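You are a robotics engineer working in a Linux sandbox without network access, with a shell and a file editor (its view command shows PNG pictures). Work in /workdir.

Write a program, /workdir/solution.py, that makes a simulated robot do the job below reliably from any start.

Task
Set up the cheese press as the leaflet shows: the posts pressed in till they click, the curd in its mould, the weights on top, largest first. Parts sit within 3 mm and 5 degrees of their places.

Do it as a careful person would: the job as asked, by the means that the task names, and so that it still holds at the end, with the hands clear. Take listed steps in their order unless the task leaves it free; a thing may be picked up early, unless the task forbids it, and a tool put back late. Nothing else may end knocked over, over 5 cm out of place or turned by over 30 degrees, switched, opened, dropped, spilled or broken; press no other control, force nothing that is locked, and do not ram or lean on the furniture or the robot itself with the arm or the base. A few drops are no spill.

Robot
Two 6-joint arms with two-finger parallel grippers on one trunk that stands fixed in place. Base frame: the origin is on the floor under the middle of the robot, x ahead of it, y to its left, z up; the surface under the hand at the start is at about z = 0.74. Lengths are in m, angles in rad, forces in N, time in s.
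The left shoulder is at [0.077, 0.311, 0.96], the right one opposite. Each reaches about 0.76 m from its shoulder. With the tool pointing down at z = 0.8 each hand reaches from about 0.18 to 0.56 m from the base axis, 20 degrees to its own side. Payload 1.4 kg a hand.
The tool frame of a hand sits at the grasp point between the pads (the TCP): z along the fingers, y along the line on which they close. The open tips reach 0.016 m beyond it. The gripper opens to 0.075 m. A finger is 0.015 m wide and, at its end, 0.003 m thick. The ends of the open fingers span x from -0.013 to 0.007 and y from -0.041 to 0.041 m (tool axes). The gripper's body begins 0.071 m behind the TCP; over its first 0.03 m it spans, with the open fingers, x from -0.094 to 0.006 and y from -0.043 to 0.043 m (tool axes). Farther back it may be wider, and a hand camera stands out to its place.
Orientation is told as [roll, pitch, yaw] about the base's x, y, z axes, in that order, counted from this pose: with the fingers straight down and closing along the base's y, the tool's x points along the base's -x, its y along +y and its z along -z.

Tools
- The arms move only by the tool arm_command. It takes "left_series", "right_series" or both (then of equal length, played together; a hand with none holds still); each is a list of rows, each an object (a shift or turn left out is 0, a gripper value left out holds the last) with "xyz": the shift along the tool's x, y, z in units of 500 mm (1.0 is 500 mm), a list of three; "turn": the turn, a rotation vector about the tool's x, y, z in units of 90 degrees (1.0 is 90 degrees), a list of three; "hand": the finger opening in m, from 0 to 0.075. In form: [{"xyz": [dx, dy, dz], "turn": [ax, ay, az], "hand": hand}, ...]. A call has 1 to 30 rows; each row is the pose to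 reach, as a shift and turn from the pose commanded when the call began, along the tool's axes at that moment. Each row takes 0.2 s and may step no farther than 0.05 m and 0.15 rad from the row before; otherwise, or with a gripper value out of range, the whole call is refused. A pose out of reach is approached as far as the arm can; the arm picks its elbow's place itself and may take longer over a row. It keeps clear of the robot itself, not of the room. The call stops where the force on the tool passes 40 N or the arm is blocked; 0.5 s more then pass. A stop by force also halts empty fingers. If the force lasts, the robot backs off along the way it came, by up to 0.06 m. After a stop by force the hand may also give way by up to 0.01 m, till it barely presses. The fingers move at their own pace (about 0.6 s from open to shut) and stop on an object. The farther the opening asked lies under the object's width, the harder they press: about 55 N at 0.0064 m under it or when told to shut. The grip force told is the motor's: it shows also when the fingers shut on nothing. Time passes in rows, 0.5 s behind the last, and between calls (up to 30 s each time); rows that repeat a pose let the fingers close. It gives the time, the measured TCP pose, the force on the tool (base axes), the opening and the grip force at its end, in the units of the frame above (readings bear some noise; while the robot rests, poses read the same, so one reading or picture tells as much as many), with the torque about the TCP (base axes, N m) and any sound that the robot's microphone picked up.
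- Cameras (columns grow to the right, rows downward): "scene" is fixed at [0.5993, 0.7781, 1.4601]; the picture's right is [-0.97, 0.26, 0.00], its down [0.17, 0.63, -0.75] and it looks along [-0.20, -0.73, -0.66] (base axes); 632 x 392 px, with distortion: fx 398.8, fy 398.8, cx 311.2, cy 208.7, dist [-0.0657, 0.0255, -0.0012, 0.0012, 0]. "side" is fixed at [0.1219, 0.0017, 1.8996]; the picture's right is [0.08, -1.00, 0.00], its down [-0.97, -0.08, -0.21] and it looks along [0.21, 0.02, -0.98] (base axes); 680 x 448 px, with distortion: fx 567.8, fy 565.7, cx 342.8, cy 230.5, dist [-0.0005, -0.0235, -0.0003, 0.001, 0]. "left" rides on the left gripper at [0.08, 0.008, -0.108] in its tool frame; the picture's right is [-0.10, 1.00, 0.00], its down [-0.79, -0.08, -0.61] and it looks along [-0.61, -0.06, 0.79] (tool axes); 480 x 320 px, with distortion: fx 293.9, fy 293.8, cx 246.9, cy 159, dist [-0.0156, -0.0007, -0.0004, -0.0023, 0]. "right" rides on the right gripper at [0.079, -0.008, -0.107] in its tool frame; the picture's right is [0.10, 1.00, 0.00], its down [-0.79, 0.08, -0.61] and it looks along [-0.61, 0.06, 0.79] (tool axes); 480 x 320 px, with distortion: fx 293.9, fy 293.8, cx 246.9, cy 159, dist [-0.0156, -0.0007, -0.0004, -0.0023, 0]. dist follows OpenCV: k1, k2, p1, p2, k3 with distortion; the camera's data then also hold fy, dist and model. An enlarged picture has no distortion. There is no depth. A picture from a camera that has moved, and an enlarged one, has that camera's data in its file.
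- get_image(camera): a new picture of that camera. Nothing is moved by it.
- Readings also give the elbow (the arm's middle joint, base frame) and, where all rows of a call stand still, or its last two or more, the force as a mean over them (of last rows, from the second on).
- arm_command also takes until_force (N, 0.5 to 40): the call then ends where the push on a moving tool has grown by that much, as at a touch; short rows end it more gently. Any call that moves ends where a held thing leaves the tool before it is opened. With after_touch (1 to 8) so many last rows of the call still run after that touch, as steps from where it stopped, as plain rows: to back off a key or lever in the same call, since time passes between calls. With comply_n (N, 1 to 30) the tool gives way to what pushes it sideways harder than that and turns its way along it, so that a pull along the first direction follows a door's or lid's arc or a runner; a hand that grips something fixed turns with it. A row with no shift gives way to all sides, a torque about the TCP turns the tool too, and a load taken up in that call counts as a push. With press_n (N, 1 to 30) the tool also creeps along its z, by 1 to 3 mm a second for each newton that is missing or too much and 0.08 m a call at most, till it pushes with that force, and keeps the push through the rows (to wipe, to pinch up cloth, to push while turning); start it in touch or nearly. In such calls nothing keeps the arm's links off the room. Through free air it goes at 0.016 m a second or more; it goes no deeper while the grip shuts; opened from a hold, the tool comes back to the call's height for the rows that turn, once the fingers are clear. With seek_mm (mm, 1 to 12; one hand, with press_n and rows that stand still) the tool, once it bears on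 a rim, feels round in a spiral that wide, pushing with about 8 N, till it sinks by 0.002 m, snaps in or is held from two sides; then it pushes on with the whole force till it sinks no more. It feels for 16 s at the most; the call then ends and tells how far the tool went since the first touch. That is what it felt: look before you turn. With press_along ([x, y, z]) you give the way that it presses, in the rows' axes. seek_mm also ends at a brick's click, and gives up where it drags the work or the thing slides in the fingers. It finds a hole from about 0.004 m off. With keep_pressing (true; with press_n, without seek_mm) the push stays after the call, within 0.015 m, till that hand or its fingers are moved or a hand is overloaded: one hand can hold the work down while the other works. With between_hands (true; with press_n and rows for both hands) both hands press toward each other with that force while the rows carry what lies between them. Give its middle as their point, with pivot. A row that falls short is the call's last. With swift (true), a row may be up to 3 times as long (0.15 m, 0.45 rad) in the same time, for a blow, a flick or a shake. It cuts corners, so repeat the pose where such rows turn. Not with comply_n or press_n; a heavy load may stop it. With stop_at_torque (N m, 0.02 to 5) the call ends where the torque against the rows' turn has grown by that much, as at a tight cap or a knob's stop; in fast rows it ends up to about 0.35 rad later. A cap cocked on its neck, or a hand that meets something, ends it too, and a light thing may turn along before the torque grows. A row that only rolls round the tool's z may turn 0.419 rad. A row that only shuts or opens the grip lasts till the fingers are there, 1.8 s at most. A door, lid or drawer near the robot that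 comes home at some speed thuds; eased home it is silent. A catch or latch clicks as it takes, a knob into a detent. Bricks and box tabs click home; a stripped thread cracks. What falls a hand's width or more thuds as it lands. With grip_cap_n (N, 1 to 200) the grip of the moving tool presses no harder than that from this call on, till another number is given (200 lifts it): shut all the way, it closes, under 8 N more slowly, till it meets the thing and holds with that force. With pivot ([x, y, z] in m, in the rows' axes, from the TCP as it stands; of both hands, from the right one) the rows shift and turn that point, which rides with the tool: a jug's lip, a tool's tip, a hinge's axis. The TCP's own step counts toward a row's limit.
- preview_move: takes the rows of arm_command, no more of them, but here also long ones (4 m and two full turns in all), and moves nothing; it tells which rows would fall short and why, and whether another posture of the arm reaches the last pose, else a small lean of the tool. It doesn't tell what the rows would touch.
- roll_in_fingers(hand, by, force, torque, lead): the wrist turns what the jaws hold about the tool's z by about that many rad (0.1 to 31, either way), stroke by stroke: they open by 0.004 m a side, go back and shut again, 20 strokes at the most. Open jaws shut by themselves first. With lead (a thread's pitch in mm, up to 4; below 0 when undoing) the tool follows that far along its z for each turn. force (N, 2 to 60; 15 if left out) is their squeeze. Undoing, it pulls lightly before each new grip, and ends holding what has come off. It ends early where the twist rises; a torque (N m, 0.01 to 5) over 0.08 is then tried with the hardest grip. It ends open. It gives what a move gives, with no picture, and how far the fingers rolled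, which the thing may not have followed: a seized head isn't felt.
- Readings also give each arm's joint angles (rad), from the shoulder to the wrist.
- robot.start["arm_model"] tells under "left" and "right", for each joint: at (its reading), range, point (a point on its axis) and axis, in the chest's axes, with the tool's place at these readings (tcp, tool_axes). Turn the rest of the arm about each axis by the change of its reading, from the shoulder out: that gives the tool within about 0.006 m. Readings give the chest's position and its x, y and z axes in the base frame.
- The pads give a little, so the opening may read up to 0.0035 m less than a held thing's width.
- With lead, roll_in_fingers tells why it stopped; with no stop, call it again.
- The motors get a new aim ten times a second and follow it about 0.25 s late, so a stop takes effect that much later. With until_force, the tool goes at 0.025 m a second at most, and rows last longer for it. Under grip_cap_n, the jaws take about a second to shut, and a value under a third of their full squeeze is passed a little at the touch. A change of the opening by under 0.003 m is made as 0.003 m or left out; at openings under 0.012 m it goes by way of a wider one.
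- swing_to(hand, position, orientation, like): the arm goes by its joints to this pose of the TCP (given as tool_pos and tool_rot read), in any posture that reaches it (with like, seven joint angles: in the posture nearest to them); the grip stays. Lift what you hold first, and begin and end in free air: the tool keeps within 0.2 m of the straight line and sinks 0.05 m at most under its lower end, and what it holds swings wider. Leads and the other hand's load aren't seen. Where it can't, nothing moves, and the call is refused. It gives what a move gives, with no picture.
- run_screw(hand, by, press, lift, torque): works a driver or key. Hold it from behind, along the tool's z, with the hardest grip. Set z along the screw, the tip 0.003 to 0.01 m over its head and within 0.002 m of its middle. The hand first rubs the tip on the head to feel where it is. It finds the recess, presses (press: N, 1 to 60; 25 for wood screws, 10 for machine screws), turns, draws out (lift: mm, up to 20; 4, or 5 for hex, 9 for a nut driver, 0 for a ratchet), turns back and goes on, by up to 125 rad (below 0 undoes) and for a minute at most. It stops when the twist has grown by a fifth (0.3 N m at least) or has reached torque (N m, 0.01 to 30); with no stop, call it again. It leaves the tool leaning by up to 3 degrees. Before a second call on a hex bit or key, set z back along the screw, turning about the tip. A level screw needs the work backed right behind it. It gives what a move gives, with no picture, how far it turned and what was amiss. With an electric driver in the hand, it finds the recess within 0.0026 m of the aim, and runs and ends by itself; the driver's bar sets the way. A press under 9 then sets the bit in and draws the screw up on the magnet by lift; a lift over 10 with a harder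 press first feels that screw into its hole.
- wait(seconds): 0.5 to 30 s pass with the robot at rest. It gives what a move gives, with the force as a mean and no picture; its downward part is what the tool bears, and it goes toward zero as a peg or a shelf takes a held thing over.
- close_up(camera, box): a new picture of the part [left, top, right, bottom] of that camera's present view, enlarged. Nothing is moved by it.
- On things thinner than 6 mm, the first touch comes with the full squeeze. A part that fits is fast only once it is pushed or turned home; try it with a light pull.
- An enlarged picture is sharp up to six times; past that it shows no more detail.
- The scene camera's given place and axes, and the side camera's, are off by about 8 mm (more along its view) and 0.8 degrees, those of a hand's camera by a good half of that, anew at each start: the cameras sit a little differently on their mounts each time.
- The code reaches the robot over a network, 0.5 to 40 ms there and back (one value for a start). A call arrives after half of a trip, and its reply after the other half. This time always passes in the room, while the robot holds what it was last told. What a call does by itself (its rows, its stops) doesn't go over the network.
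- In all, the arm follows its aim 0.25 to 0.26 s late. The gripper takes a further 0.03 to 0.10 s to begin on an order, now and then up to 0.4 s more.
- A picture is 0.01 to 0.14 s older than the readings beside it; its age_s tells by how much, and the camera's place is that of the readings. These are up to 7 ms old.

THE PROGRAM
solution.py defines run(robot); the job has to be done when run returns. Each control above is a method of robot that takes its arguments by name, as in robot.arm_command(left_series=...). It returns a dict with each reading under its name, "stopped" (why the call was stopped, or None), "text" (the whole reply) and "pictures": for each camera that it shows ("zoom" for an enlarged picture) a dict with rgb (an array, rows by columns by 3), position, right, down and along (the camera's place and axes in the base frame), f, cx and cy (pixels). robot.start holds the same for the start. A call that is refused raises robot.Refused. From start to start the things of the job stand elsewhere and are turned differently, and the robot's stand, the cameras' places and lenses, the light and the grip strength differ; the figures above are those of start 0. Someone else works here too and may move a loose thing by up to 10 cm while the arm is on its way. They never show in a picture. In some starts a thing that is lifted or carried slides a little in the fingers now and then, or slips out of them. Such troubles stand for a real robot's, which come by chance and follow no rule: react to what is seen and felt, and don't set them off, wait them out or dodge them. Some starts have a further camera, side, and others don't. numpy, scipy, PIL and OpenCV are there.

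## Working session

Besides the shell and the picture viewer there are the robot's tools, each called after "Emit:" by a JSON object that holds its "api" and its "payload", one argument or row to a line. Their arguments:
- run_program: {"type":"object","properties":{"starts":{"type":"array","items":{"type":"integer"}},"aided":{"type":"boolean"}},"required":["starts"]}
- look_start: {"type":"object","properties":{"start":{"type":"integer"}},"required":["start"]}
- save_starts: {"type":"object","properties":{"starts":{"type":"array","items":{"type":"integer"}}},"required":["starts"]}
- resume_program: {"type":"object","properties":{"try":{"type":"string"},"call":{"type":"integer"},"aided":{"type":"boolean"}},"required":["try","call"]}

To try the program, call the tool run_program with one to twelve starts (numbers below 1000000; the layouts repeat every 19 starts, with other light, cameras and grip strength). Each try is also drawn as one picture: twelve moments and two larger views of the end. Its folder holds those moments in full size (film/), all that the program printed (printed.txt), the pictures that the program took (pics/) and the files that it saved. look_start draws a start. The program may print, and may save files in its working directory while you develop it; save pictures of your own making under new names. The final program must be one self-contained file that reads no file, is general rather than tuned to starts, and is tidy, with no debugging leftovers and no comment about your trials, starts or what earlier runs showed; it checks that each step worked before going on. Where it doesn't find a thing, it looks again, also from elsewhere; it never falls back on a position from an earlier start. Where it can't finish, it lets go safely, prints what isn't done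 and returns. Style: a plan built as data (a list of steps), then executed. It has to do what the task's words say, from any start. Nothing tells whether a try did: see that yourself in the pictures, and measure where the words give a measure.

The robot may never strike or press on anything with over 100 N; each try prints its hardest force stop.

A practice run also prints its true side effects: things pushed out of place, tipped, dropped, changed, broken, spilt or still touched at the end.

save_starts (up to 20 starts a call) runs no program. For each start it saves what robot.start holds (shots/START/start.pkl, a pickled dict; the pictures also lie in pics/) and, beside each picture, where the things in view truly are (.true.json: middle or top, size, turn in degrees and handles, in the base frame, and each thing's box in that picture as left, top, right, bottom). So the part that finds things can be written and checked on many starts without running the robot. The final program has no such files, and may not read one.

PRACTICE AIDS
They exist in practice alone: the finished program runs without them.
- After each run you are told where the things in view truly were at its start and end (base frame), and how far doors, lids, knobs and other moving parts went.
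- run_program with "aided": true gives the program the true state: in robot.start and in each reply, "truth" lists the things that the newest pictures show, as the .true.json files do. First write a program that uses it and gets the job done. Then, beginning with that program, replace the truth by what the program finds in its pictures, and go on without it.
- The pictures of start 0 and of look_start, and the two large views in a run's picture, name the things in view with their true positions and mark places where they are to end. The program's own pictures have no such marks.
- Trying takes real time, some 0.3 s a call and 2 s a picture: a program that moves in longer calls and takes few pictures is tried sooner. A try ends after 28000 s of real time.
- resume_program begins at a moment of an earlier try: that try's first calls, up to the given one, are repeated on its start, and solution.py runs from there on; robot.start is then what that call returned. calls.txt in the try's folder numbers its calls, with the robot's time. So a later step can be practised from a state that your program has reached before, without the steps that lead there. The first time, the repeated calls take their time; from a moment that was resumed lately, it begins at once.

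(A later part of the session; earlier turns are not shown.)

```bash
cd /workdir; wc -l src/*.py; cat src/f_arm.py
```

```text
  107 src/a_head.py
  193 src/b_shapes.py
   76 src/c_parts.py
   61 src/d_kinematics.py
  215 src/e_vision.py
  205 src/f_arm.py
  220 src/g_find.py
   77 src/h_calibrate.py
  233 src/i_plan.py
  598 src/j_job.py
 1985 total
# ---------------------------------------------------------------- an arm

PICTURE = np.array([480, 320])
OPEN = 0.075


class Arm:
    """Poses that go in and out of an arm are true ones: its readings and commands pass through its calibration."""

    def __init__(self, robot, side):
        self.robot, self.side = robot, side
        self.outward = 1 if side == 'left' else -1
        self.axis = np.array(robot.start['chest position']) + [0.06, 0.3 * self.outward, 0]
        self.errors = np.zeros(7)   # of the joints, see sagged
        self.stand = np.eye(4)      # from where the arm is said to stand to where it does
        self.drift = np.eye(4)      # what pictures near the press have added to the calibration
        self.lead = np.zeros(6)     # how far the joints' commands run ahead to make up for friction and load
        self.held = None            # the thing in the fingers
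        self.grip = None            # its pose in the tool frame
        self.sounds = ''
        self.take(robot.start)
        self.aim = self.reading
        self.lens = View(robot.start['pictures'][side])
        self.told_mount = self.mount = inv(self.reading) @ self.lens.pose

    def take(self, reply):
        self.reply = reply
        swivel, shoulder, _, elbow, wrist, yaw, roll = reply[f'{self.side}_joint angles']
        mirror = self.outward
        self.joints = np.array([-mirror * swivel, shoulder, elbow, wrist, mirror * (yaw - np.pi / 2), mirror * roll])
        self.reading = forward(self.axis, self.joints)[0]
        self.opening = reply[f'{self.side}_gripper_width']
        self.sounds += str(reply.get('heard') or '')
        if self.held:
            self.held.pose = self.tool @ self.grip

    @property
    def tool(self):
        return self.tool_at(self.joints)

    @property
    def hand(self):
        return Thing(hand_shape(round(self.opening / MM)), self.tool)

    def tool_at(self, joints):
        return self.drift @ self.stand @ forward(self.axis, sagged(joints, self.errors))[0]

    def joints_for(self, T):
        return sagged(backward(self.axis, inv(self.drift @ self.stand) @ T), -self.errors)

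    def leeway(self, T):
        return leeway(self.joints_for(T))

    def bearing(self, place):
        return np.arctan2(place[..., 1] - self.axis[1], place[..., 0] - self.axis[0])

    def station(self, radius, bearing, roll, tilt, height=0.98):
        """A pose about the shoulder. Bearing and roll are in degrees toward the arm's own side."""
        bearing, roll = self.outward * bearing * DEG, self.outward * roll * DEG
        place = self.axis * [1, 1, 0] + [radius * np.cos(bearing), radius * np.sin(bearing), height]
        return pose(place, pointing(bearing + roll, tilt * DEG))

    def viewpoint(self, target, distance, heading, tilt):
        """The tool's pose that has the target in the part of the picture that is free of the fingers."""
        ray = self.mount[:3, :3] @ [0, -0.21, 0.978]
        axes = pointing(heading, tilt)
        back = self.mount[:3, 3] + np.multiply.outer(distance, ray)
        return pose(target - (axes @ back[..., None])[..., 0], axes)

    def play(self, rows, **options):
        """Send rows; it is a trouble if they are stopped or fall short."""
        self.take(self.robot.arm_command(**{f'{self.side}_series': rows}, **options))
        stopped = self.reply['stopped']
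        if not stopped and not any('out of reach' in key for key in self.reply):
            return
        self.aim, self.lead = self.reading, np.zeros(6)
        if not stopped:
            self.relax()
            raise NoWay(f'the {self.side} arm fell short')
        if 'left the tool' in stopped:
            self.lose()
        raise Stopped(f'the {self.side} arm was stopped')

    def relax(self):
        """Command the very pose that the arm is at."""
        place, axes, joints = (list(self.reply[f'{self.side}_{key}']) for key in ('tool_pos', 'tool_rot', 'joint angles'))
        with suppress(self.robot.Refused):
            self.take(self.robot.swing_to(hand=self.side, position=place, orientation=axes, like=joints))

    def lose(self):
        """Give up what was held as fallen straight down."""
        if self.held:
            self.held.pose[2, 3], self.held = BOARD, None
        raise Trouble(f'it slipped out of the {self.side} hand')

    def follow(self, aims):
        for begin in range(0, len(aims), 30):
            steps = inv(self.aim) @ aims[begin:begin + 30]
            turns = Rotation.from_matrix(steps[:, :3, :3]).as_rotvec()
            self.play([{'xyz': (step[:3, 3] / 0.5).tolist(), 'turn': (turned / (np.pi / 2)).tolist()}
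                       for step, turned in zip(steps, turns)])
            self.aim = self.aim @ steps[-1]

    def move(self, *goals, pace=1.0, rows=2):
        """Go through the goals: straight where the tool hardly turns, else by the joints."""
        aims = [self.aim]
        for goal in goals:
            start, end = aims[-1], forward(self.axis, np.clip(self.joints_for(goal) + self.lead, *JOINT_RANGE.T))[0]
            probe = self.between(start, end, np.linspace(0, 1, 13))
            hops = np.array([gap(b, a) for a, b in zip(probe, probe[1:])])
            swept = np.abs(np.diff(backward(self.axis, probe), axis=0)).max()
            length = 12 * max(norm(hops[:, :3]).max() / 0.04, norm(hops[:, 3:]).max() / 0.12, swept / 0.14) / pace
            for count in itertools.count(rows):
                speeds = np.minimum(0.3 * np.minimum(np.arange(1, count + 1), np.arange(count, 0, -1)), 1)
                if speeds.sum() >= length:
                    break
            aims.extend(self.between(start, end, np.cumsum(speeds) / speeds.sum()))
        self.follow(np.array(aims[1:]))

    def between(self, start, end, shares):
        change = gap(end, start)
        if norm(change[3:]) < 0.15 and norm(change[:2]) < 0.06:
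            steps = np.outer(shares, change)
            return pose(start[:3, 3] + steps[:, :3], turn(steps[:, 3:]) @ start[:3, :3])
        start, end = backward(self.axis, start), backward(self.axis, end)
        return forward(self.axis, start + np.outer(shares, end - start))[0]

    def miss(self, goal):
        """The shift and turn that the foot of what is held, or else the tool, lacks of its goal."""
        point = pose(self.grip[:3, 3] if self.held else 0 * Z)
        return gap(goal @ point, self.tool @ point)

    def correct(self, goal, miss, spared):
        """Lead the joints so as to make up for most of a miss. A small turn is spared and left to friction."""
        point = pose(self.grip[:3, 3] if self.held else 0 * Z)
        change = 0.8 * np.r_[miss[:3], miss[3:] * max(0, 1 - spared / (norm(miss[3:]) + 1e-9))]
        self.lead = self.lead + self.joints_for(nudged(goal @ point, change) @ inv(point)) - self.joints_for(goal)

    def settle(self, goal, sideways, upward, tries, askew=1.3 * DEG):
        """Go to a goal and correct till the readings are within the tolerances; give the miss that is left."""
        if self.leeway(goal) < -0.01:
            raise NoWay(f'the {self.side} arm does not reach')
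        lags = []
        while True:
            self.move(goal, pace=0.5, rows=3)
            miss = self.miss(goal)
            lags.append(gap(self.aim, self.reading)[:3])
            if norm(lags[-1] - lags[0]) > 12 * MM and norm(miss[:3]) > 5 * MM:
                self.lead = np.zeros(6)
                raise Stopped(f'the {self.side} hand is held back')
            if len(lags) == tries or (norm(miss[:2]) < sideways and abs(miss[2]) < upward and norm(miss[3:]) < askew):
                return miss
            self.correct(goal, miss, askew / 3)

    def descend(self, goals):
        """Go down through goals that lie a few millimetres apart; tell whether the hand kept up with them."""
        lead, lags = self.lead, []
        for goal in goals:
            self.move(goal, pace=0.5, rows=3)
            miss = self.miss(goal)
            lags.append(-miss[2])
            if lags[-1] > np.median(lags[-4:-1] or lags) + 6 * MM:
                self.lead = lead
                return False
            self.correct(goal, miss * [1, 1, 0, 1, 1, 1], 0.5 * DEG)
        return True

    def push(self, force):
        """Press straight down with about this force, and ease off. Each soft joint is led by what it will give."""
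        joints, lead = backward(self.axis, self.aim), give(self.joints, force)
        rising = np.linspace(0, 1, 3 + min(int(np.abs(lead).sum() / 0.06), 7))[1:]
        shares = np.r_[rising, 1, 1, 1, rising[::-1], 0]
        self.follow(forward(self.axis, np.clip(joints + np.outer(shares, lead), *JOINT_RANGE.T))[0])

    def set_fingers(self, opening, **options):
        with suppress(NoWay):
            self.play([{'hand': float(np.clip(opening, 0, OPEN))}] + [{}] * 3, **options)

    def shut(self, force):
        """Shut the fingers with a force. A very light grip often comes out wrong, and is then taken anew."""
        self.set_fingers(0, grip_cap_n=force)
        for wider in np.tile((4, 7, 5.5, 6.5), 4) * MM:
            if force > 5 or 0.8 * force < self.reply[f'{self.side}_finger_force'] < 2.2 * force:
                return
            self.set_fingers(self.opening + wider)
            self.set_fingers(0)

    def look(self, points=None):
        """A picture from the hand's camera: all of its view, or enlarged to hold the points."""
        middle, size = PICTURE / 2, 1.0
        if points is not None:
            self.lens.pose = self.tool @ self.mount
            pixels = np.clip(self.lens.project(points), 0, PICTURE)
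            size = np.clip(((np.ptp(pixels, axis=0) + 24) / PICTURE).max(), 0.25, 1)
            middle = np.clip((pixels.min(0) + pixels.max(0)) / 2, size * PICTURE / 2, PICTURE - size * PICTURE / 2)
        frame = np.r_[middle - size * PICTURE / 2, middle + size * PICTURE / 2].round().astype(int)
        view = View(self.robot.close_up(camera=self.side, box=frame.tolist())['pictures']['zoom'])
        view.joints, view.hand = self.joints, self.hand.shape
        return self.locate(view)

    def locate(self, view):
        view.pose, view.mount = self.tool_at(view.joints) @ self.mount, self.mount
        return view
```

```bash
cd /workdir; cat src/j_job.py
```

```text
# ---------------------------------------------------------------- the plan

@dataclass(frozen=True)
class Put:
    """Bring a part to its seat. Heights and places are in millimetres."""
    part: str
    guide: str        # the part that centres it
    seat: tuple       # where its foot ends, in the base's frame
    mouth: float      # how high over the seat its foot is when it meets the guide
    drop: float = 0   # how high over the seat it is let go
    slack: float = 3  # how far off its seat it may seem to be, once it is let go

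    def __str__(self):
        return f'put {self.part} in its place'


@dataclass(frozen=True)
class Press:
    """Push a part down, ever harder, till it clicks."""
    part: str
    forces: tuple = (14, 20, 26, 32, 37)

    def __str__(self):
        return f'press {self.part} in till it clicks'


def leaflet_steps(holes):
    steps = [Put('the dish', 'the base', (0, 0, 29), mouth=6),
             Put('the mould', 'the dish', (0, 0, 33), mouth=7),
             Put('the curd', 'the mould', (0, 0, 36.5), mouth=53, drop=37, slack=8),
             Put('the follower', 'the mould', (0, 0, 73.5), mouth=16, slack=4),
             Put('the pusher', 'the follower', (0, 0, 82.5), mouth=18, slack=4)]
    for post, hole in zip(POSTS, holes):
        steps += [Put(post, 'the base', (*hole, 16.5), mouth=19, slack=6), Press(post)]
    return steps + [Put('the plate', 'the base', (0, 0, 114.5), mouth=40),
                    Put('the large weight', 'the plate', (0, 0, 128.5), mouth=86),
                    Put('the middle weight', 'the plate', (0, 0, 154.8), mouth=60),
                    Put('the small weight', 'the plate', (0, 0, 181.1), mouth=34)]


POSTS = ['post 1', 'post 2', 'post 3', 'post 4']
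ROUND_PARTS = [{DISH: 'the dish'}, {MOULD: 'the mould'}, {CURD: 'the curd'}, {FOLLOWER: 'the follower'},
               {PUSHER: 'the pusher'},
               {LARGE: 'the large weight', MIDDLE: 'the middle weight', SMALL: 'the small weight'}]

# Stations from which the table is surveyed: radius, bearing, roll, tilt.
SURVEY = [(0.2, 65, -75, -5), (0.24, 40, -40, -5), (0.33, 35, 0, 3), (0.33, 20, 0, 20), (0.33, -10, 0, 20),
          (0.33, -40, 0, 20), (0.33, -35, 0, 3), (0.33, 0, 0, 3), (0.24, -5, 0, -3), (0.25, -50, -30, -5),
          (0.22, -35, 85, -5), (0.2, 10, 80, -5)]
REST = (0.22, 35, 0, 0)

# Views of the base for the calibration: distance, roll, tilt.
CALIBRATION = [(0.30, -70, 15), (0.38, -40, 35), (0.29, -10, 0), (0.36, 20, 25), (0.29, 75, 5), (0.36, 55, 35),
               (0.42, 0, 40), (0.25, 0, 20)]

PARTS_LAYER = Thing(box((170, 1000), (-800, 800), (700, 790)), np.eye(4))
POSTS_LAYER = Thing(box((170, 1000), (-800, 800), (700, 890)), np.eye(4))
SWINGS = np.array([0, -5, 5, -10, 10, -17, 17, -25, 25]) * DEG
TRIES = 7  # for a step
DIPS = 6   # of a part into its guide's mouth, in one try


# ---------------------------------------------------------------- knowing the table

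class Workplace:
    """The two arms and what they know of the table."""

    def __init__(self, robot):
        self.arms = [Arm(robot, 'left'), Arm(robot, 'right')]
        self.things = {}
        self.fixtures = [FLOOR, PLATFORM]
        self.seated = []    # the parts on the base
        self.middles = {}   # for each arm, the middle of the parts on its side

    @property
    def base(self):
        return self.things['the base']

    @property
    def obstacles(self):
        return self.fixtures + list(self.things.values())

    @property
    def scenery(self):
        return [PLATFORM] + list(self.things.values())

    def other(self, arm):
        return self.arms[arm is self.arms[0]]

    def nearer(self, place):
        return min(self.arms, key=lambda arm: norm(place - arm.axis))

    def note(self, *args):
        pass

    @contextmanager
    def keeping_high(self):
        """Stay above anything that may stand on the table."""
        self.fixtures.append(POSTS_LAYER)
        try:
            yield
        finally:
            self.fixtures.remove(POSTS_LAYER)

    def go(self, arm, *goals):
        """Go to the first of the goals that there is a free way to."""
        for goal in goals:
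            route = path_to(arm, goal, self.obstacles + [PARTS_LAYER], self.other(arm))
            with suppress(NoWay):
                if route:
                    return arm.move(*route)
        raise NoWay(f'the {arm.side} arm finds no free way')

    def rest(self, arm):
        if norm(arm.miss(arm.station(*REST)) * LEVERS) > 0.02:
            self.go(arm, arm.station(*REST))

    def regard(self, arm, target, distance, heading, tilt, part=None):
        """Bring a camera to where it sees a target, or all of a part, about as asked; tell whether it could."""
        tools = vantages(arm, target, distance, heading, tilt, self.obstacles + [PARTS_LAYER], self.other(arm))[:300]
        points = apply(part.pose, part.shape.skin) if part else target[None]
        shown = in_view(arm, tools, points, [thing for thing in self.scenery if thing is not part] if part else [PLATFORM])
        with suppress(NoWay):
            self.go(arm, *tools[shown >= max([0.2, *shown]) - 0.15][:20:5])
            return True
        return False

    def survey(self, arm, shift):
        views = []
        self.rest(self.other(arm))
        for radius, bearing, roll, tilt in SURVEY:
            tool = arm.station(radius, bearing + shift, roll, tilt)
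            if arm.leeway(tool) > 0.02 and hand_room(tool[None], OPEN, self.obstacles)[0] > 0.025:
                with suppress(NoWay):
                    self.go(arm, tool)
                    views.append(arm.look())
        self.rest(arm)
        return views

    def learn(self):
        """Survey the table, calibrate the arms on the base, and find the parts."""
        for arm in self.arms:
            arm.move(arm.station(*REST))
        seen, sightings, base = [], [], None

        def sight(arm, view):
            nonlocal base
            seen.append((arm, arm.locate(view)))
            if base is None or len(outline(Thing(BASE, base), view, [PLATFORM])[0]) > 60:
                sighting = sight_base(arm, view, base)
                if sighting:
                    sightings.append(sighting)
                    base = calibrate(self.arms, sightings)

        for shift in (0, 12, -8):
            for arm in self.arms:
                for view in self.survey(arm, shift):
                    sight(arm, view)
            if base is not None:
                break
        else:
            raise NotFound('the base is not to be found')
        surveyed = list(seen)
        with self.keeping_high():
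            for arm in self.arms:
                for distance, roll, tilt in CALIBRATION:
                    target = apply(base, Z * BASE.height)
                    if self.regard(arm, target, distance, arm.bearing(target) + arm.outward * roll * DEG, tilt * DEG):
                        sight(arm, arm.look())
                self.rest(arm)
                sightings += filter(None, [sight_fingers(arm, [view for whose, view in seen if whose is arm])])
        self.things['the base'] = Thing(BASE, calibrate(self.arms, sightings))
        self.take_stock([arm.locate(view) for arm, view in surveyed])
        if 'the rack' not in self.things:
            self.search('the rack')
        for name in ['the plate'] + [name for names in ROUND_PARTS for name in names.values()]:
            if name not in self.things:
                with suppress(NotFound):
                    self.search(name)
        self.fixtures.append(leaflet_behind(max(self.base.place[0], self.things['the rack'].place[0])))
        self.middles = {arm: np.mean([thing.place for thing in self.things.values()
                                      if self.nearer(thing.place) is arm and thing is not self.base], axis=0)
                        for arm in self.arms}

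    def take_stock(self, views):
        """Look in the views for the parts whose places are not known."""
        def enter(name, thing):
            if thing:
                self.things[name] = thing

        if 'the rack' not in self.things:
            for name, thing in zip(['the rack'] + POSTS, find_rack(views, self.scenery) or ()):
                enter(name, thing)
        if 'the plate' not in self.things:
            enter('the plate', find_plate(views, self.scenery))
        for names in ROUND_PARTS:
            shapes = [shape for shape, name in names.items() if name not in self.things]
            for shape, thing in find_round(shapes, views, self.scenery).items():
                enter(names[shape], thing)
        for name in POSTS:
            if name not in self.things and 'the rack' in self.things:
                holes = [self.things['the rack'].pose @ pose(np.r_[hole, 0] * MM) for hole in RACK_HOLES]
                enter(name, find_post(holes, views, self.scenery))

    def search(self, name):
        """Find a part that is not where it was: first near there, then all over the table."""
        lost = self.things.pop(name, None)
        with self.keeping_high():
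            if lost:
                near, views = np.r_[lost.place[:2], BOARD], []
                for arm in (self.nearer(near), self.other(self.nearer(near))):
                    self.rest(self.other(arm))
                    for roll in (-50, 0, 50):
                        if self.regard(arm, near, 0.36, arm.bearing(near) + roll * DEG, 5 * DEG):
                            views.append(arm.look())
                    self.take_stock(views)
                    self.note('searched', name, views)
                    if name in self.things:
                        return
            for shift in (12, -8):
                self.take_stock([view for arm in self.arms for view in self.survey(arm, shift)])
                if name in self.things:
                    return
        raise NotFound(f'{name} is not to be found')

    def spot(self, part, views, reach):
        """Measure a part anew near where it was; tell whether it is there."""
        others = [thing for thing in self.scenery if thing is not part]
        starts = [pose(slide(part, views[0], others, 2 * reach)) @ part.pose, part.pose]
        shift, angle = 5, 7
        if part.shape in COLOURS:
            starts += leanings(starts[0], part.shape, 15 * DEG)
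        elif part.shape is POST and lean(part.pose) < 30 * DEG:
            starts, shift, angle = [pose([*T[:2, 3], part.place[2]]) for T in starts], (5, 5, 0.5), 0.05
        quality, found = fit_from(starts, part.shape, views, others, shift, angle, reach)
        self.note('spot', quality, part, found or part)
        if quality < telling(part.shape):
            return False
        if part.shape in COLOURS and lean(found.pose) < 4 * DEG:
            found.pose = leanings(found.pose, part.shape, 0)[0]
        if part.shape is not PLATE:
            found.pose = pose(found.place, swing(part.pose[:3, 2], found.pose[:3, 2]) @ part.pose[:3, :3])
        part.pose = found.pose
        return True

    def check_base(self, arm):
        """Follow the base, and what is on it, if it has been pushed aside."""
        base, press, top = self.base, [self.base] + self.seated, apply(self.base.pose, Z * BASE.height)
        arm.drift = np.eye(4)
        if not self.regard(arm, top, 0.34, arm.bearing(top), 25 * DEG):
            return
        view, told = arm.look(), [thing.pose for thing in press]
        shift = view.on_level(view.project([top + slide(base, view, self.scenery, 40 * MM)]), top[2])[0] - top
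        for thing in press:
            thing.pose = pose(shift) @ thing.pose
        freedoms = [Freedom(press, base.pose, spread((20, 20, 0.01), (0.01, 0.01, 5))),
                    Freedom([view], view.pose, spread(1.5, 0.2))]
        quality = fit([base], [view], freedoms, self.scenery, 8 * MM).quality(base)
        self.note('base', quality, gap(base.pose, told[0]) * 1e3)
        if quality > 0.65 and norm(gap(base.pose, told[0]) * LEVERS) > 4 * MM:
            self.other(arm).drift = np.eye(4)
        else:
            for thing, was in zip(press, told):
                thing.pose = was


# ---------------------------------------------------------------- the work

class Worker(Workplace):
    """Carries out the steps."""

    def __init__(self, robot):
        super().__init__(robot)
        self.tries = 0       # how often the present step has gone wrong
        self.origin = None   # where the part in hand was taken from

    @property
    def holder(self):
        return next((arm for arm in self.arms if arm.held), None)

    @property
    def clicked(self):
        return any(word in arm.sounds for arm in self.arms for word in ('snap', 'click'))

    def do(self, step):
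        """Carry out a step, and try again where it goes wrong."""
        action = {Put: self.put, Press: self.press}[type(step)]
        for self.tries in range(TRIES):
            try:
                if self.tries:
                    self.back_off()
                    self.check_base(self.other(self.holder) if self.holder else self.nearer(self.base.place))
                return action(step)
            except NotFound:
                raise
            except Trouble as trouble:
                print(f'{step.part}: {trouble}')
                self.note('trouble', str(trouble))
        raise Trouble(f'{TRIES} tries have failed')

    def back_off(self):
        """Raise the hands that are low, with what they hold, and take them to their rests."""
        for arm in self.arms:
            if not arm.held and arm.opening < OPEN - 0.005:
                arm.set_fingers(arm.opening + 0.012)
            if load_room(arm, arm.tool[None], self.obstacles)[0] < 0.03:
                with suppress(NoWay):
                    arm.move(above(arm, arm.tool, arm.tool[2, 3] + 0.06), pace=0.5)
        for arm in sorted(self.arms, key=lambda arm: bool(arm.held)) * 2:
            with suppress(NoWay):
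                self.rest(arm)

    def finish(self):
        """Put back what is held, and take the hands away."""
        for _ in range(3):
            with suppress(Trouble):
                self.back_off()
                if not self.holder:
                    return
                self.set_down(self.holder, self.origin)

    def seat(self, step):
        return self.base.pose @ pose(np.array(step.seat) * MM)

    def site(self, step):
        return Site(raised(self.seat(step), step.drop * MM), (step.mouth - step.drop + 20) * MM,
                    [self.base] + self.seated, step.part == 'the plate')

    def put(self, step):
        if not self.holder:
            if self.is_there(step):
                return
            self.take(step.part, self.site(step))
        arm = self.holder
        self.bring(arm, step)
        self.let_go(arm)
        if not self.inspect(arm, step):
            raise Trouble('it does not sit as it should')

    def is_there(self, step):
        """Where a part was let go or lost over its seat, look again whether it sits there."""
        part, seat = self.things.get(step.part), self.seat(step)
        if not part or norm(part.place[:2] - seat[:2, 3]) > 0.015:
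            return False
        part.pose, arm = pose(seat[:3, 3], seat[:3, :3]), self.nearer(part.place)
        self.rest(self.other(arm))
        if not self.regard(arm, part.middle, 0.26, arm.bearing(part.place), 20 * DEG):
            return False
        self.post_watcher(arm, part, part.pose, arm.tool)
        return self.inspect(arm, step)

    # ------------------------------------------------------------ taking a part

    def take(self, name, site):
        """Pick a part up so that it can go to a site; where it lies badly for that, move it to an open place first."""
        grasp, view = self.look_over(name, site)
        part = self.things[name]
        if grasp.score < 0.15 or (HOLDS[part.shape].uneven and lean(part.pose) > DEG):
            place = self.open_place(grasp.arm, part)
            self.note('staged', place.pose[:3, 3] * 1e3)
            self.grasp(plan_grasp(grasp.arm, part, place, self.obstacles), part, view)
            self.lift(grasp.arm)
            self.set_down(grasp.arm, place.pose @ plan_spin(grasp.arm, place, self.obstacles))
            grasp, view = self.look_over(name, site)
            part = self.things[name]
        self.grasp(grasp, part, view)
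        self.lift(grasp.arm)

    def open_place(self, arm, part):
        """A site on the table, amid where the parts were laid out, with room round it."""
        steps = np.arange(-0.12, 0.13, 0.02)
        places = np.array([(*(self.middles[arm][:2] + step), BOARD + MM) for step in itertools.product(steps, steps)])
        room = clearance(places[:, None] + 0.02 * Z, part.shape.size, [t for t in self.scenery if t is not part])
        cost = norm(places - self.middles[arm]) + 6 * np.maximum(0.03 - room, 0)
        cost += 2 * np.maximum(0.28 - norm(places[:, :2] - arm.axis[:2]), 0)
        return Site(pose(places[cost.argmin()]), 0.05, [FLOOR])

    def look_over(self, name, site):
        """Look at a part from above with the arm that suits it best; give that arm's grasp and its view."""
        for _ in range(3):
            part = self.things.get(name)
            if part:
                grasp = plan_grasp(self.nearer(part.place), part, site, self.obstacles)
                if grasp.score < 0.15:
                    farther = plan_grasp(self.other(grasp.arm), part, site, self.obstacles)
                    grasp = farther if farther.score > 0.3 else grasp
                arm, tool = grasp.arm, part.pose @ grasp.tool
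                self.rest(self.other(arm))
                arm.drift = np.eye(4)
                heading = np.arctan2(-tool[0, 1], tool[1, 1])
                if self.regard(arm, part.middle, 0.24 + part.shape.size, heading, 10 * DEG, part):
                    view = arm.look(apply(part.pose, part.shape.skin * 1.5))
                    if self.spot(part, [view], 6 * MM):
                        return plan_grasp(arm, part, site, self.obstacles), view
            self.search(name)
        raise Trouble('it is not seen well enough')

    def grasp(self, grasp, part, *views):
        """Come down on a part, looking at it on the way, and shut the fingers on it."""
        arm, hold = grasp.arm, HOLDS[part.shape]
        self.note('grasp', grasp)
        if grasp.score < 0:
            raise Trouble('there is no way to take it')
        arm.set_fingers(hold.opening * MM)
        self.go(arm, raised(part.pose @ grasp.tool, 0.055))
        for heights in ((0.025, 0), (0,)):
            if not self.spot(part, [arm.look(apply(part.pose, part.shape.skin * 1.2)), *views], 3 * MM):
                raise Trouble('it is not where it was')
            for height in heights:
                goal = raised(part.pose @ grasp.tool, height)
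                if norm(arm.miss(goal)[:3]) > 1.5 * MM:
                    arm.settle(goal, 1.5 * MM, 1.5 * MM + 0.1 * height, tries=4)
        arm.shut(hold.force)
        self.note('closed', arm)
        if not max(hold.width - 5, 1) < arm.opening / MM < hold.width + 3:
            arm.set_fingers(hold.opening * MM)
            raise Trouble('the fingers did not shut on it')
        grip = inv(arm.tool) @ part.pose
        between_pads = grip[:3, 2] * [1, 0, 1]
        grip = pose(axes=swing(grip[:3, 2], between_pads / norm(between_pads))) @ grip
        grip[1, 3] = inv(grasp.tool)[1, 3]
        arm.held, arm.grip, self.origin = part, grip, part.pose

    def lift(self, arm):
        """Lift a part, and see how it lies in the fingers."""
        part = arm.held
        for each in self.arms:
            each.sounds = ''
        arm.settle(raised(arm.tool, 0.055), 4 * MM, 5 * MM, tries=3)
        self.check_grip(arm, [arm.look(apply(part.pose, part.shape.skin * 1.2))], arm.hand)

    def check_grip(self, arm, views, hand):
        """Follow a part that has slid or swung in the fingers."""
        part, hold = arm.held, HOLDS[arm.held.shape]
        quality = refit(part, views, self.scenery + [hand] * (len(views) > 1), hand.pose, hold.play, SWINGS)
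        self.note('grip', arm, quality, inv(hand.pose) @ part.pose)
        if arm.opening / MM < max(hold.width - 7, 0.5) or (quality < 0.35 and hold.width < 7):
            arm.lose()
        if quality < 0.35:
            part.pose = arm.tool @ arm.grip
            raise Trouble('it is not seen in the fingers')
        arm.grip = inv(hand.pose) @ part.pose

    def set_down(self, arm, place):
        """Set the part in hand down at a pose on the table."""
        tool = place @ inv(arm.grip)
        self.rest(self.other(arm))
        self.go(arm, raised(tool, 0.05))
        for height in (0.025, 0.007):
            arm.settle(raised(tool, height), 1.5 * MM, 1.5 * MM, tries=4)
        arm.move(tool, pace=0.5, rows=3)
        self.let_go(arm)

    def let_go(self, arm):
        """Open the fingers, and rise from the part."""
        part, arm.held = arm.held, None
        arm.set_fingers(HOLDS[part.shape].release * MM)
        arm.lead = np.zeros(6)
        arm.move(above(arm, arm.tool, arm.tool[2, 3] + 0.045), pace=0.5)

    # ------------------------------------------------------------ seating it

    def post_watcher(self, arm, part, mouth, tool):
        """Bring the idle hand to where it sees a part at its guide's mouth past the working hand."""
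        watcher, target = self.other(arm), mouth[:3, 3]
        blocks = [thing for thing in self.scenery + [Thing(arm.hand.shape, tool)] if thing is not part]
        heading = watcher.bearing(target) + (0, 40, -40)[self.tries % 3] * DEG
        tools = vantages(watcher, target, 0.32, heading, 30 * DEG, self.obstacles, arm, tool)[:120]
        own, rays = target - apply(tool, arm.mount[:3, 3]), target - (tools @ watcher.mount)[:, :3, 3]
        across = norm(np.cross(own, rays)) / norm(own) / norm(rays)
        shown = in_view(watcher, tools, apply(raised(mouth, 5 * MM), part.shape.skin), blocks)
        self.go(watcher, *tools[np.argsort(0.002 * np.arange(len(tools)) - shown - across)[:60:6]])

    def measure(self, arm, step, reach):
        """Look with both hands; correct what is known of the hands, the part and its guide. Give the part's quality."""
        watcher, part, guide = self.other(arm), self.things[step.part], self.things[step.guide]
        points = np.vstack([apply(thing.pose, thing.shape.skin) for thing in (part, self.base)])
        hand, views = arm.hand, [arm.look(points), watcher.look(points)]
        before, others = [view.pose for view in views], self.scenery + [hand]
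        things = list(dict.fromkeys([self.base, guide] + [thing for thing in self.seated if thing.shape is POST]))

        def freedoms():
            moving = [views[0], hand] + [part] * bool(arm.held)
            return ([Freedom(moving, hand.pose, spread(2, 0.4)), Freedom([views[1]], views[1].pose, spread(2, 0.3))]
                    + [loose(guide, 0.7, 0.3)] * (guide is not self.base))

        match = fit(things, views, freedoms(), others, reach)
        found, sought = sum(match.count(thing) for thing in things)
        if found < 0.5 * sought - 5:
            raise Trouble('the press is not where it was')
        if arm.held:
            self.check_grip(arm, views, hand)
        else:
            fit([part], views, [loose(part, 2, 3)], others, 4 * MM)
        own = Freedom([part], hand.pose, HOLDS[part.shape].play) if arm.held else loose(part, 2, 3)
        match = fit([part] + things, views, freedoms() + [own], others, 2 * MM)
        self.note('measure', arm, step, match, [part] + things, views, hand)
        for each, view, told in zip((arm, watcher), views, before):
            each.drift = view.pose @ inv(told) @ each.drift
        if arm.held:
            arm.grip = inv(hand.pose) @ part.pose
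        return match.quality(part)

    def line_up(self, arm, step, place, askew=1.3 * DEG):
        """Bring the part in hand to a pose, by the readings and by sight."""
        for _ in range(4):
            self.note('settled', arm.settle(place() @ inv(arm.grip), 0.7 * MM, 1.5 * MM, tries=7, askew=askew))
            self.measure(arm, step, 2 * MM)
            if norm(arm.held.place[:2] - place()[:2, 3]) < MM and lean(arm.held.pose) < 1.15 * askew:
                break

    def bring(self, arm, step):
        """Carry the part over its seat, line it up with its guide, lower it, and centre it on the base."""
        part, guide = arm.held, self.things[step.guide]
        spin = plan_spin(arm, self.site(step), self.obstacles)

        def place(height):
            aside = (guide.place - self.base.place) * [1, 1, 0] * (height > step.drop + 3)
            return pose(aside + Z * height * MM) @ self.seat(step) @ spin

        self.rest(self.other(arm))
        self.go(arm, place(step.mouth + 22) @ inv(arm.grip))
        self.post_watcher(arm, part, place(step.mouth), place(step.mouth) @ inv(arm.grip))
        self.measure(arm, step, 5 * MM)
        heights = np.linspace(step.mouth - 1, step.drop + 2.5, 2 + int((step.mouth - step.drop - 3.5) / 7))
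        for _ in range(DIPS):
            self.line_up(arm, step, lambda: place(step.mouth + 3.5))
            if arm.descend([place(height) @ inv(arm.grip) for height in heights]):
                break
            self.note('caught', (part.place - self.seat(step)[:3, 3]) * 1e3, np.array(arm.reply[arm.side + '_force']))
        else:
            raise Trouble('it is caught on the way down')
        if step.drop:
            self.line_up(arm, step, lambda: place(step.drop), askew=0.35 * DEG)
        else:
            if part.shape is not POST:
                self.line_up(arm, step, lambda: place(2.5))
            arm.settle(place(0) @ inv(arm.grip), 2 * MM, 1.2 * MM, tries=3)
            self.note('down', arm, step)
            self.measure(arm, step, 2 * MM)
        if part.place[2] > place(step.drop + np.clip(0.4 * (step.mouth - step.drop), 3.5, 6))[2, 3]:
            arm.lead = np.zeros(6)
            raise Trouble('it does not go into its place')

    def inspect(self, arm, step):
        """Tell whether a part sits in its place."""
        part, seat = self.things[step.part], self.seat(step)
        part.pose = raised(part.pose, seat[2, 3] - part.place[2])
        quality = self.measure(arm, step, 2.5 * MM)
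        offset = (part.place - seat[:3, 3]) / MM
        if quality < 0.45 or max(norm(offset[:2]), abs(offset[2]), 0.6 * lean(part.pose) / DEG) > step.slack:
            return False
        place = seat[:2, 3] if part.shape in (CURD, POST) else part.place[:2]
        part.pose = pose([*place, seat[2, 3]], swing(part.pose[:3, 2], Z) @ part.pose[:3, :3])
        self.seated.append(part)
        return True

    # ------------------------------------------------------------ pressing it home

    def press(self, step):
        """Take hold of a part anew, and push till it clicks. The arms take turns if it does not."""
        if self.clicked:
            return
        part, shove = self.things[step.part], Shove(step.forces[2], [self.base] + self.seated)
        near, far = (plan_grasp(arm, part, shove, self.obstacles)
                     for arm in (self.nearer(part.place), self.other(self.nearer(part.place))))
        grasp = far if far.score > (0.15 if self.tries % 2 else near.score + 0.3) else near
        arm, stand = grasp.arm, part.pose
        self.rest(self.other(arm))
        self.grasp(grasp, part)
        try:
            for force in step.forces:
                with suppress(Stopped, NoWay):
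                    arm.push(force)
                self.note('pushed', force, (part.place - stand[:3, 3]) * 1e3)
                if self.clicked or part.place[2] < stand[2, 3] - 0.02:
                    break
        finally:
            part.pose = stand
            self.let_go(arm)
        if not self.clicked:
            raise Trouble('it did not click')


def run(robot):
    worker, steps = Worker(robot), leaflet_steps(HOLES)
    try:
        worker.learn()
        worker.note('learnt')
        left_shoulder = apply(inv(worker.base.pose), worker.arms[0].axis)[:2] / MM
        steps = leaflet_steps(sorted(HOLES, key=lambda hole: -norm(hole - left_shoulder)))
        while steps:
            worker.note('step', steps[0])
            worker.do(steps[0])
            steps.pop(0)
    except (Trouble, robot.Refused) as trouble:
        print(f'Stopped: {trouble}. Not done:', '; '.join(map(str, steps)))
    worker.finish()
```

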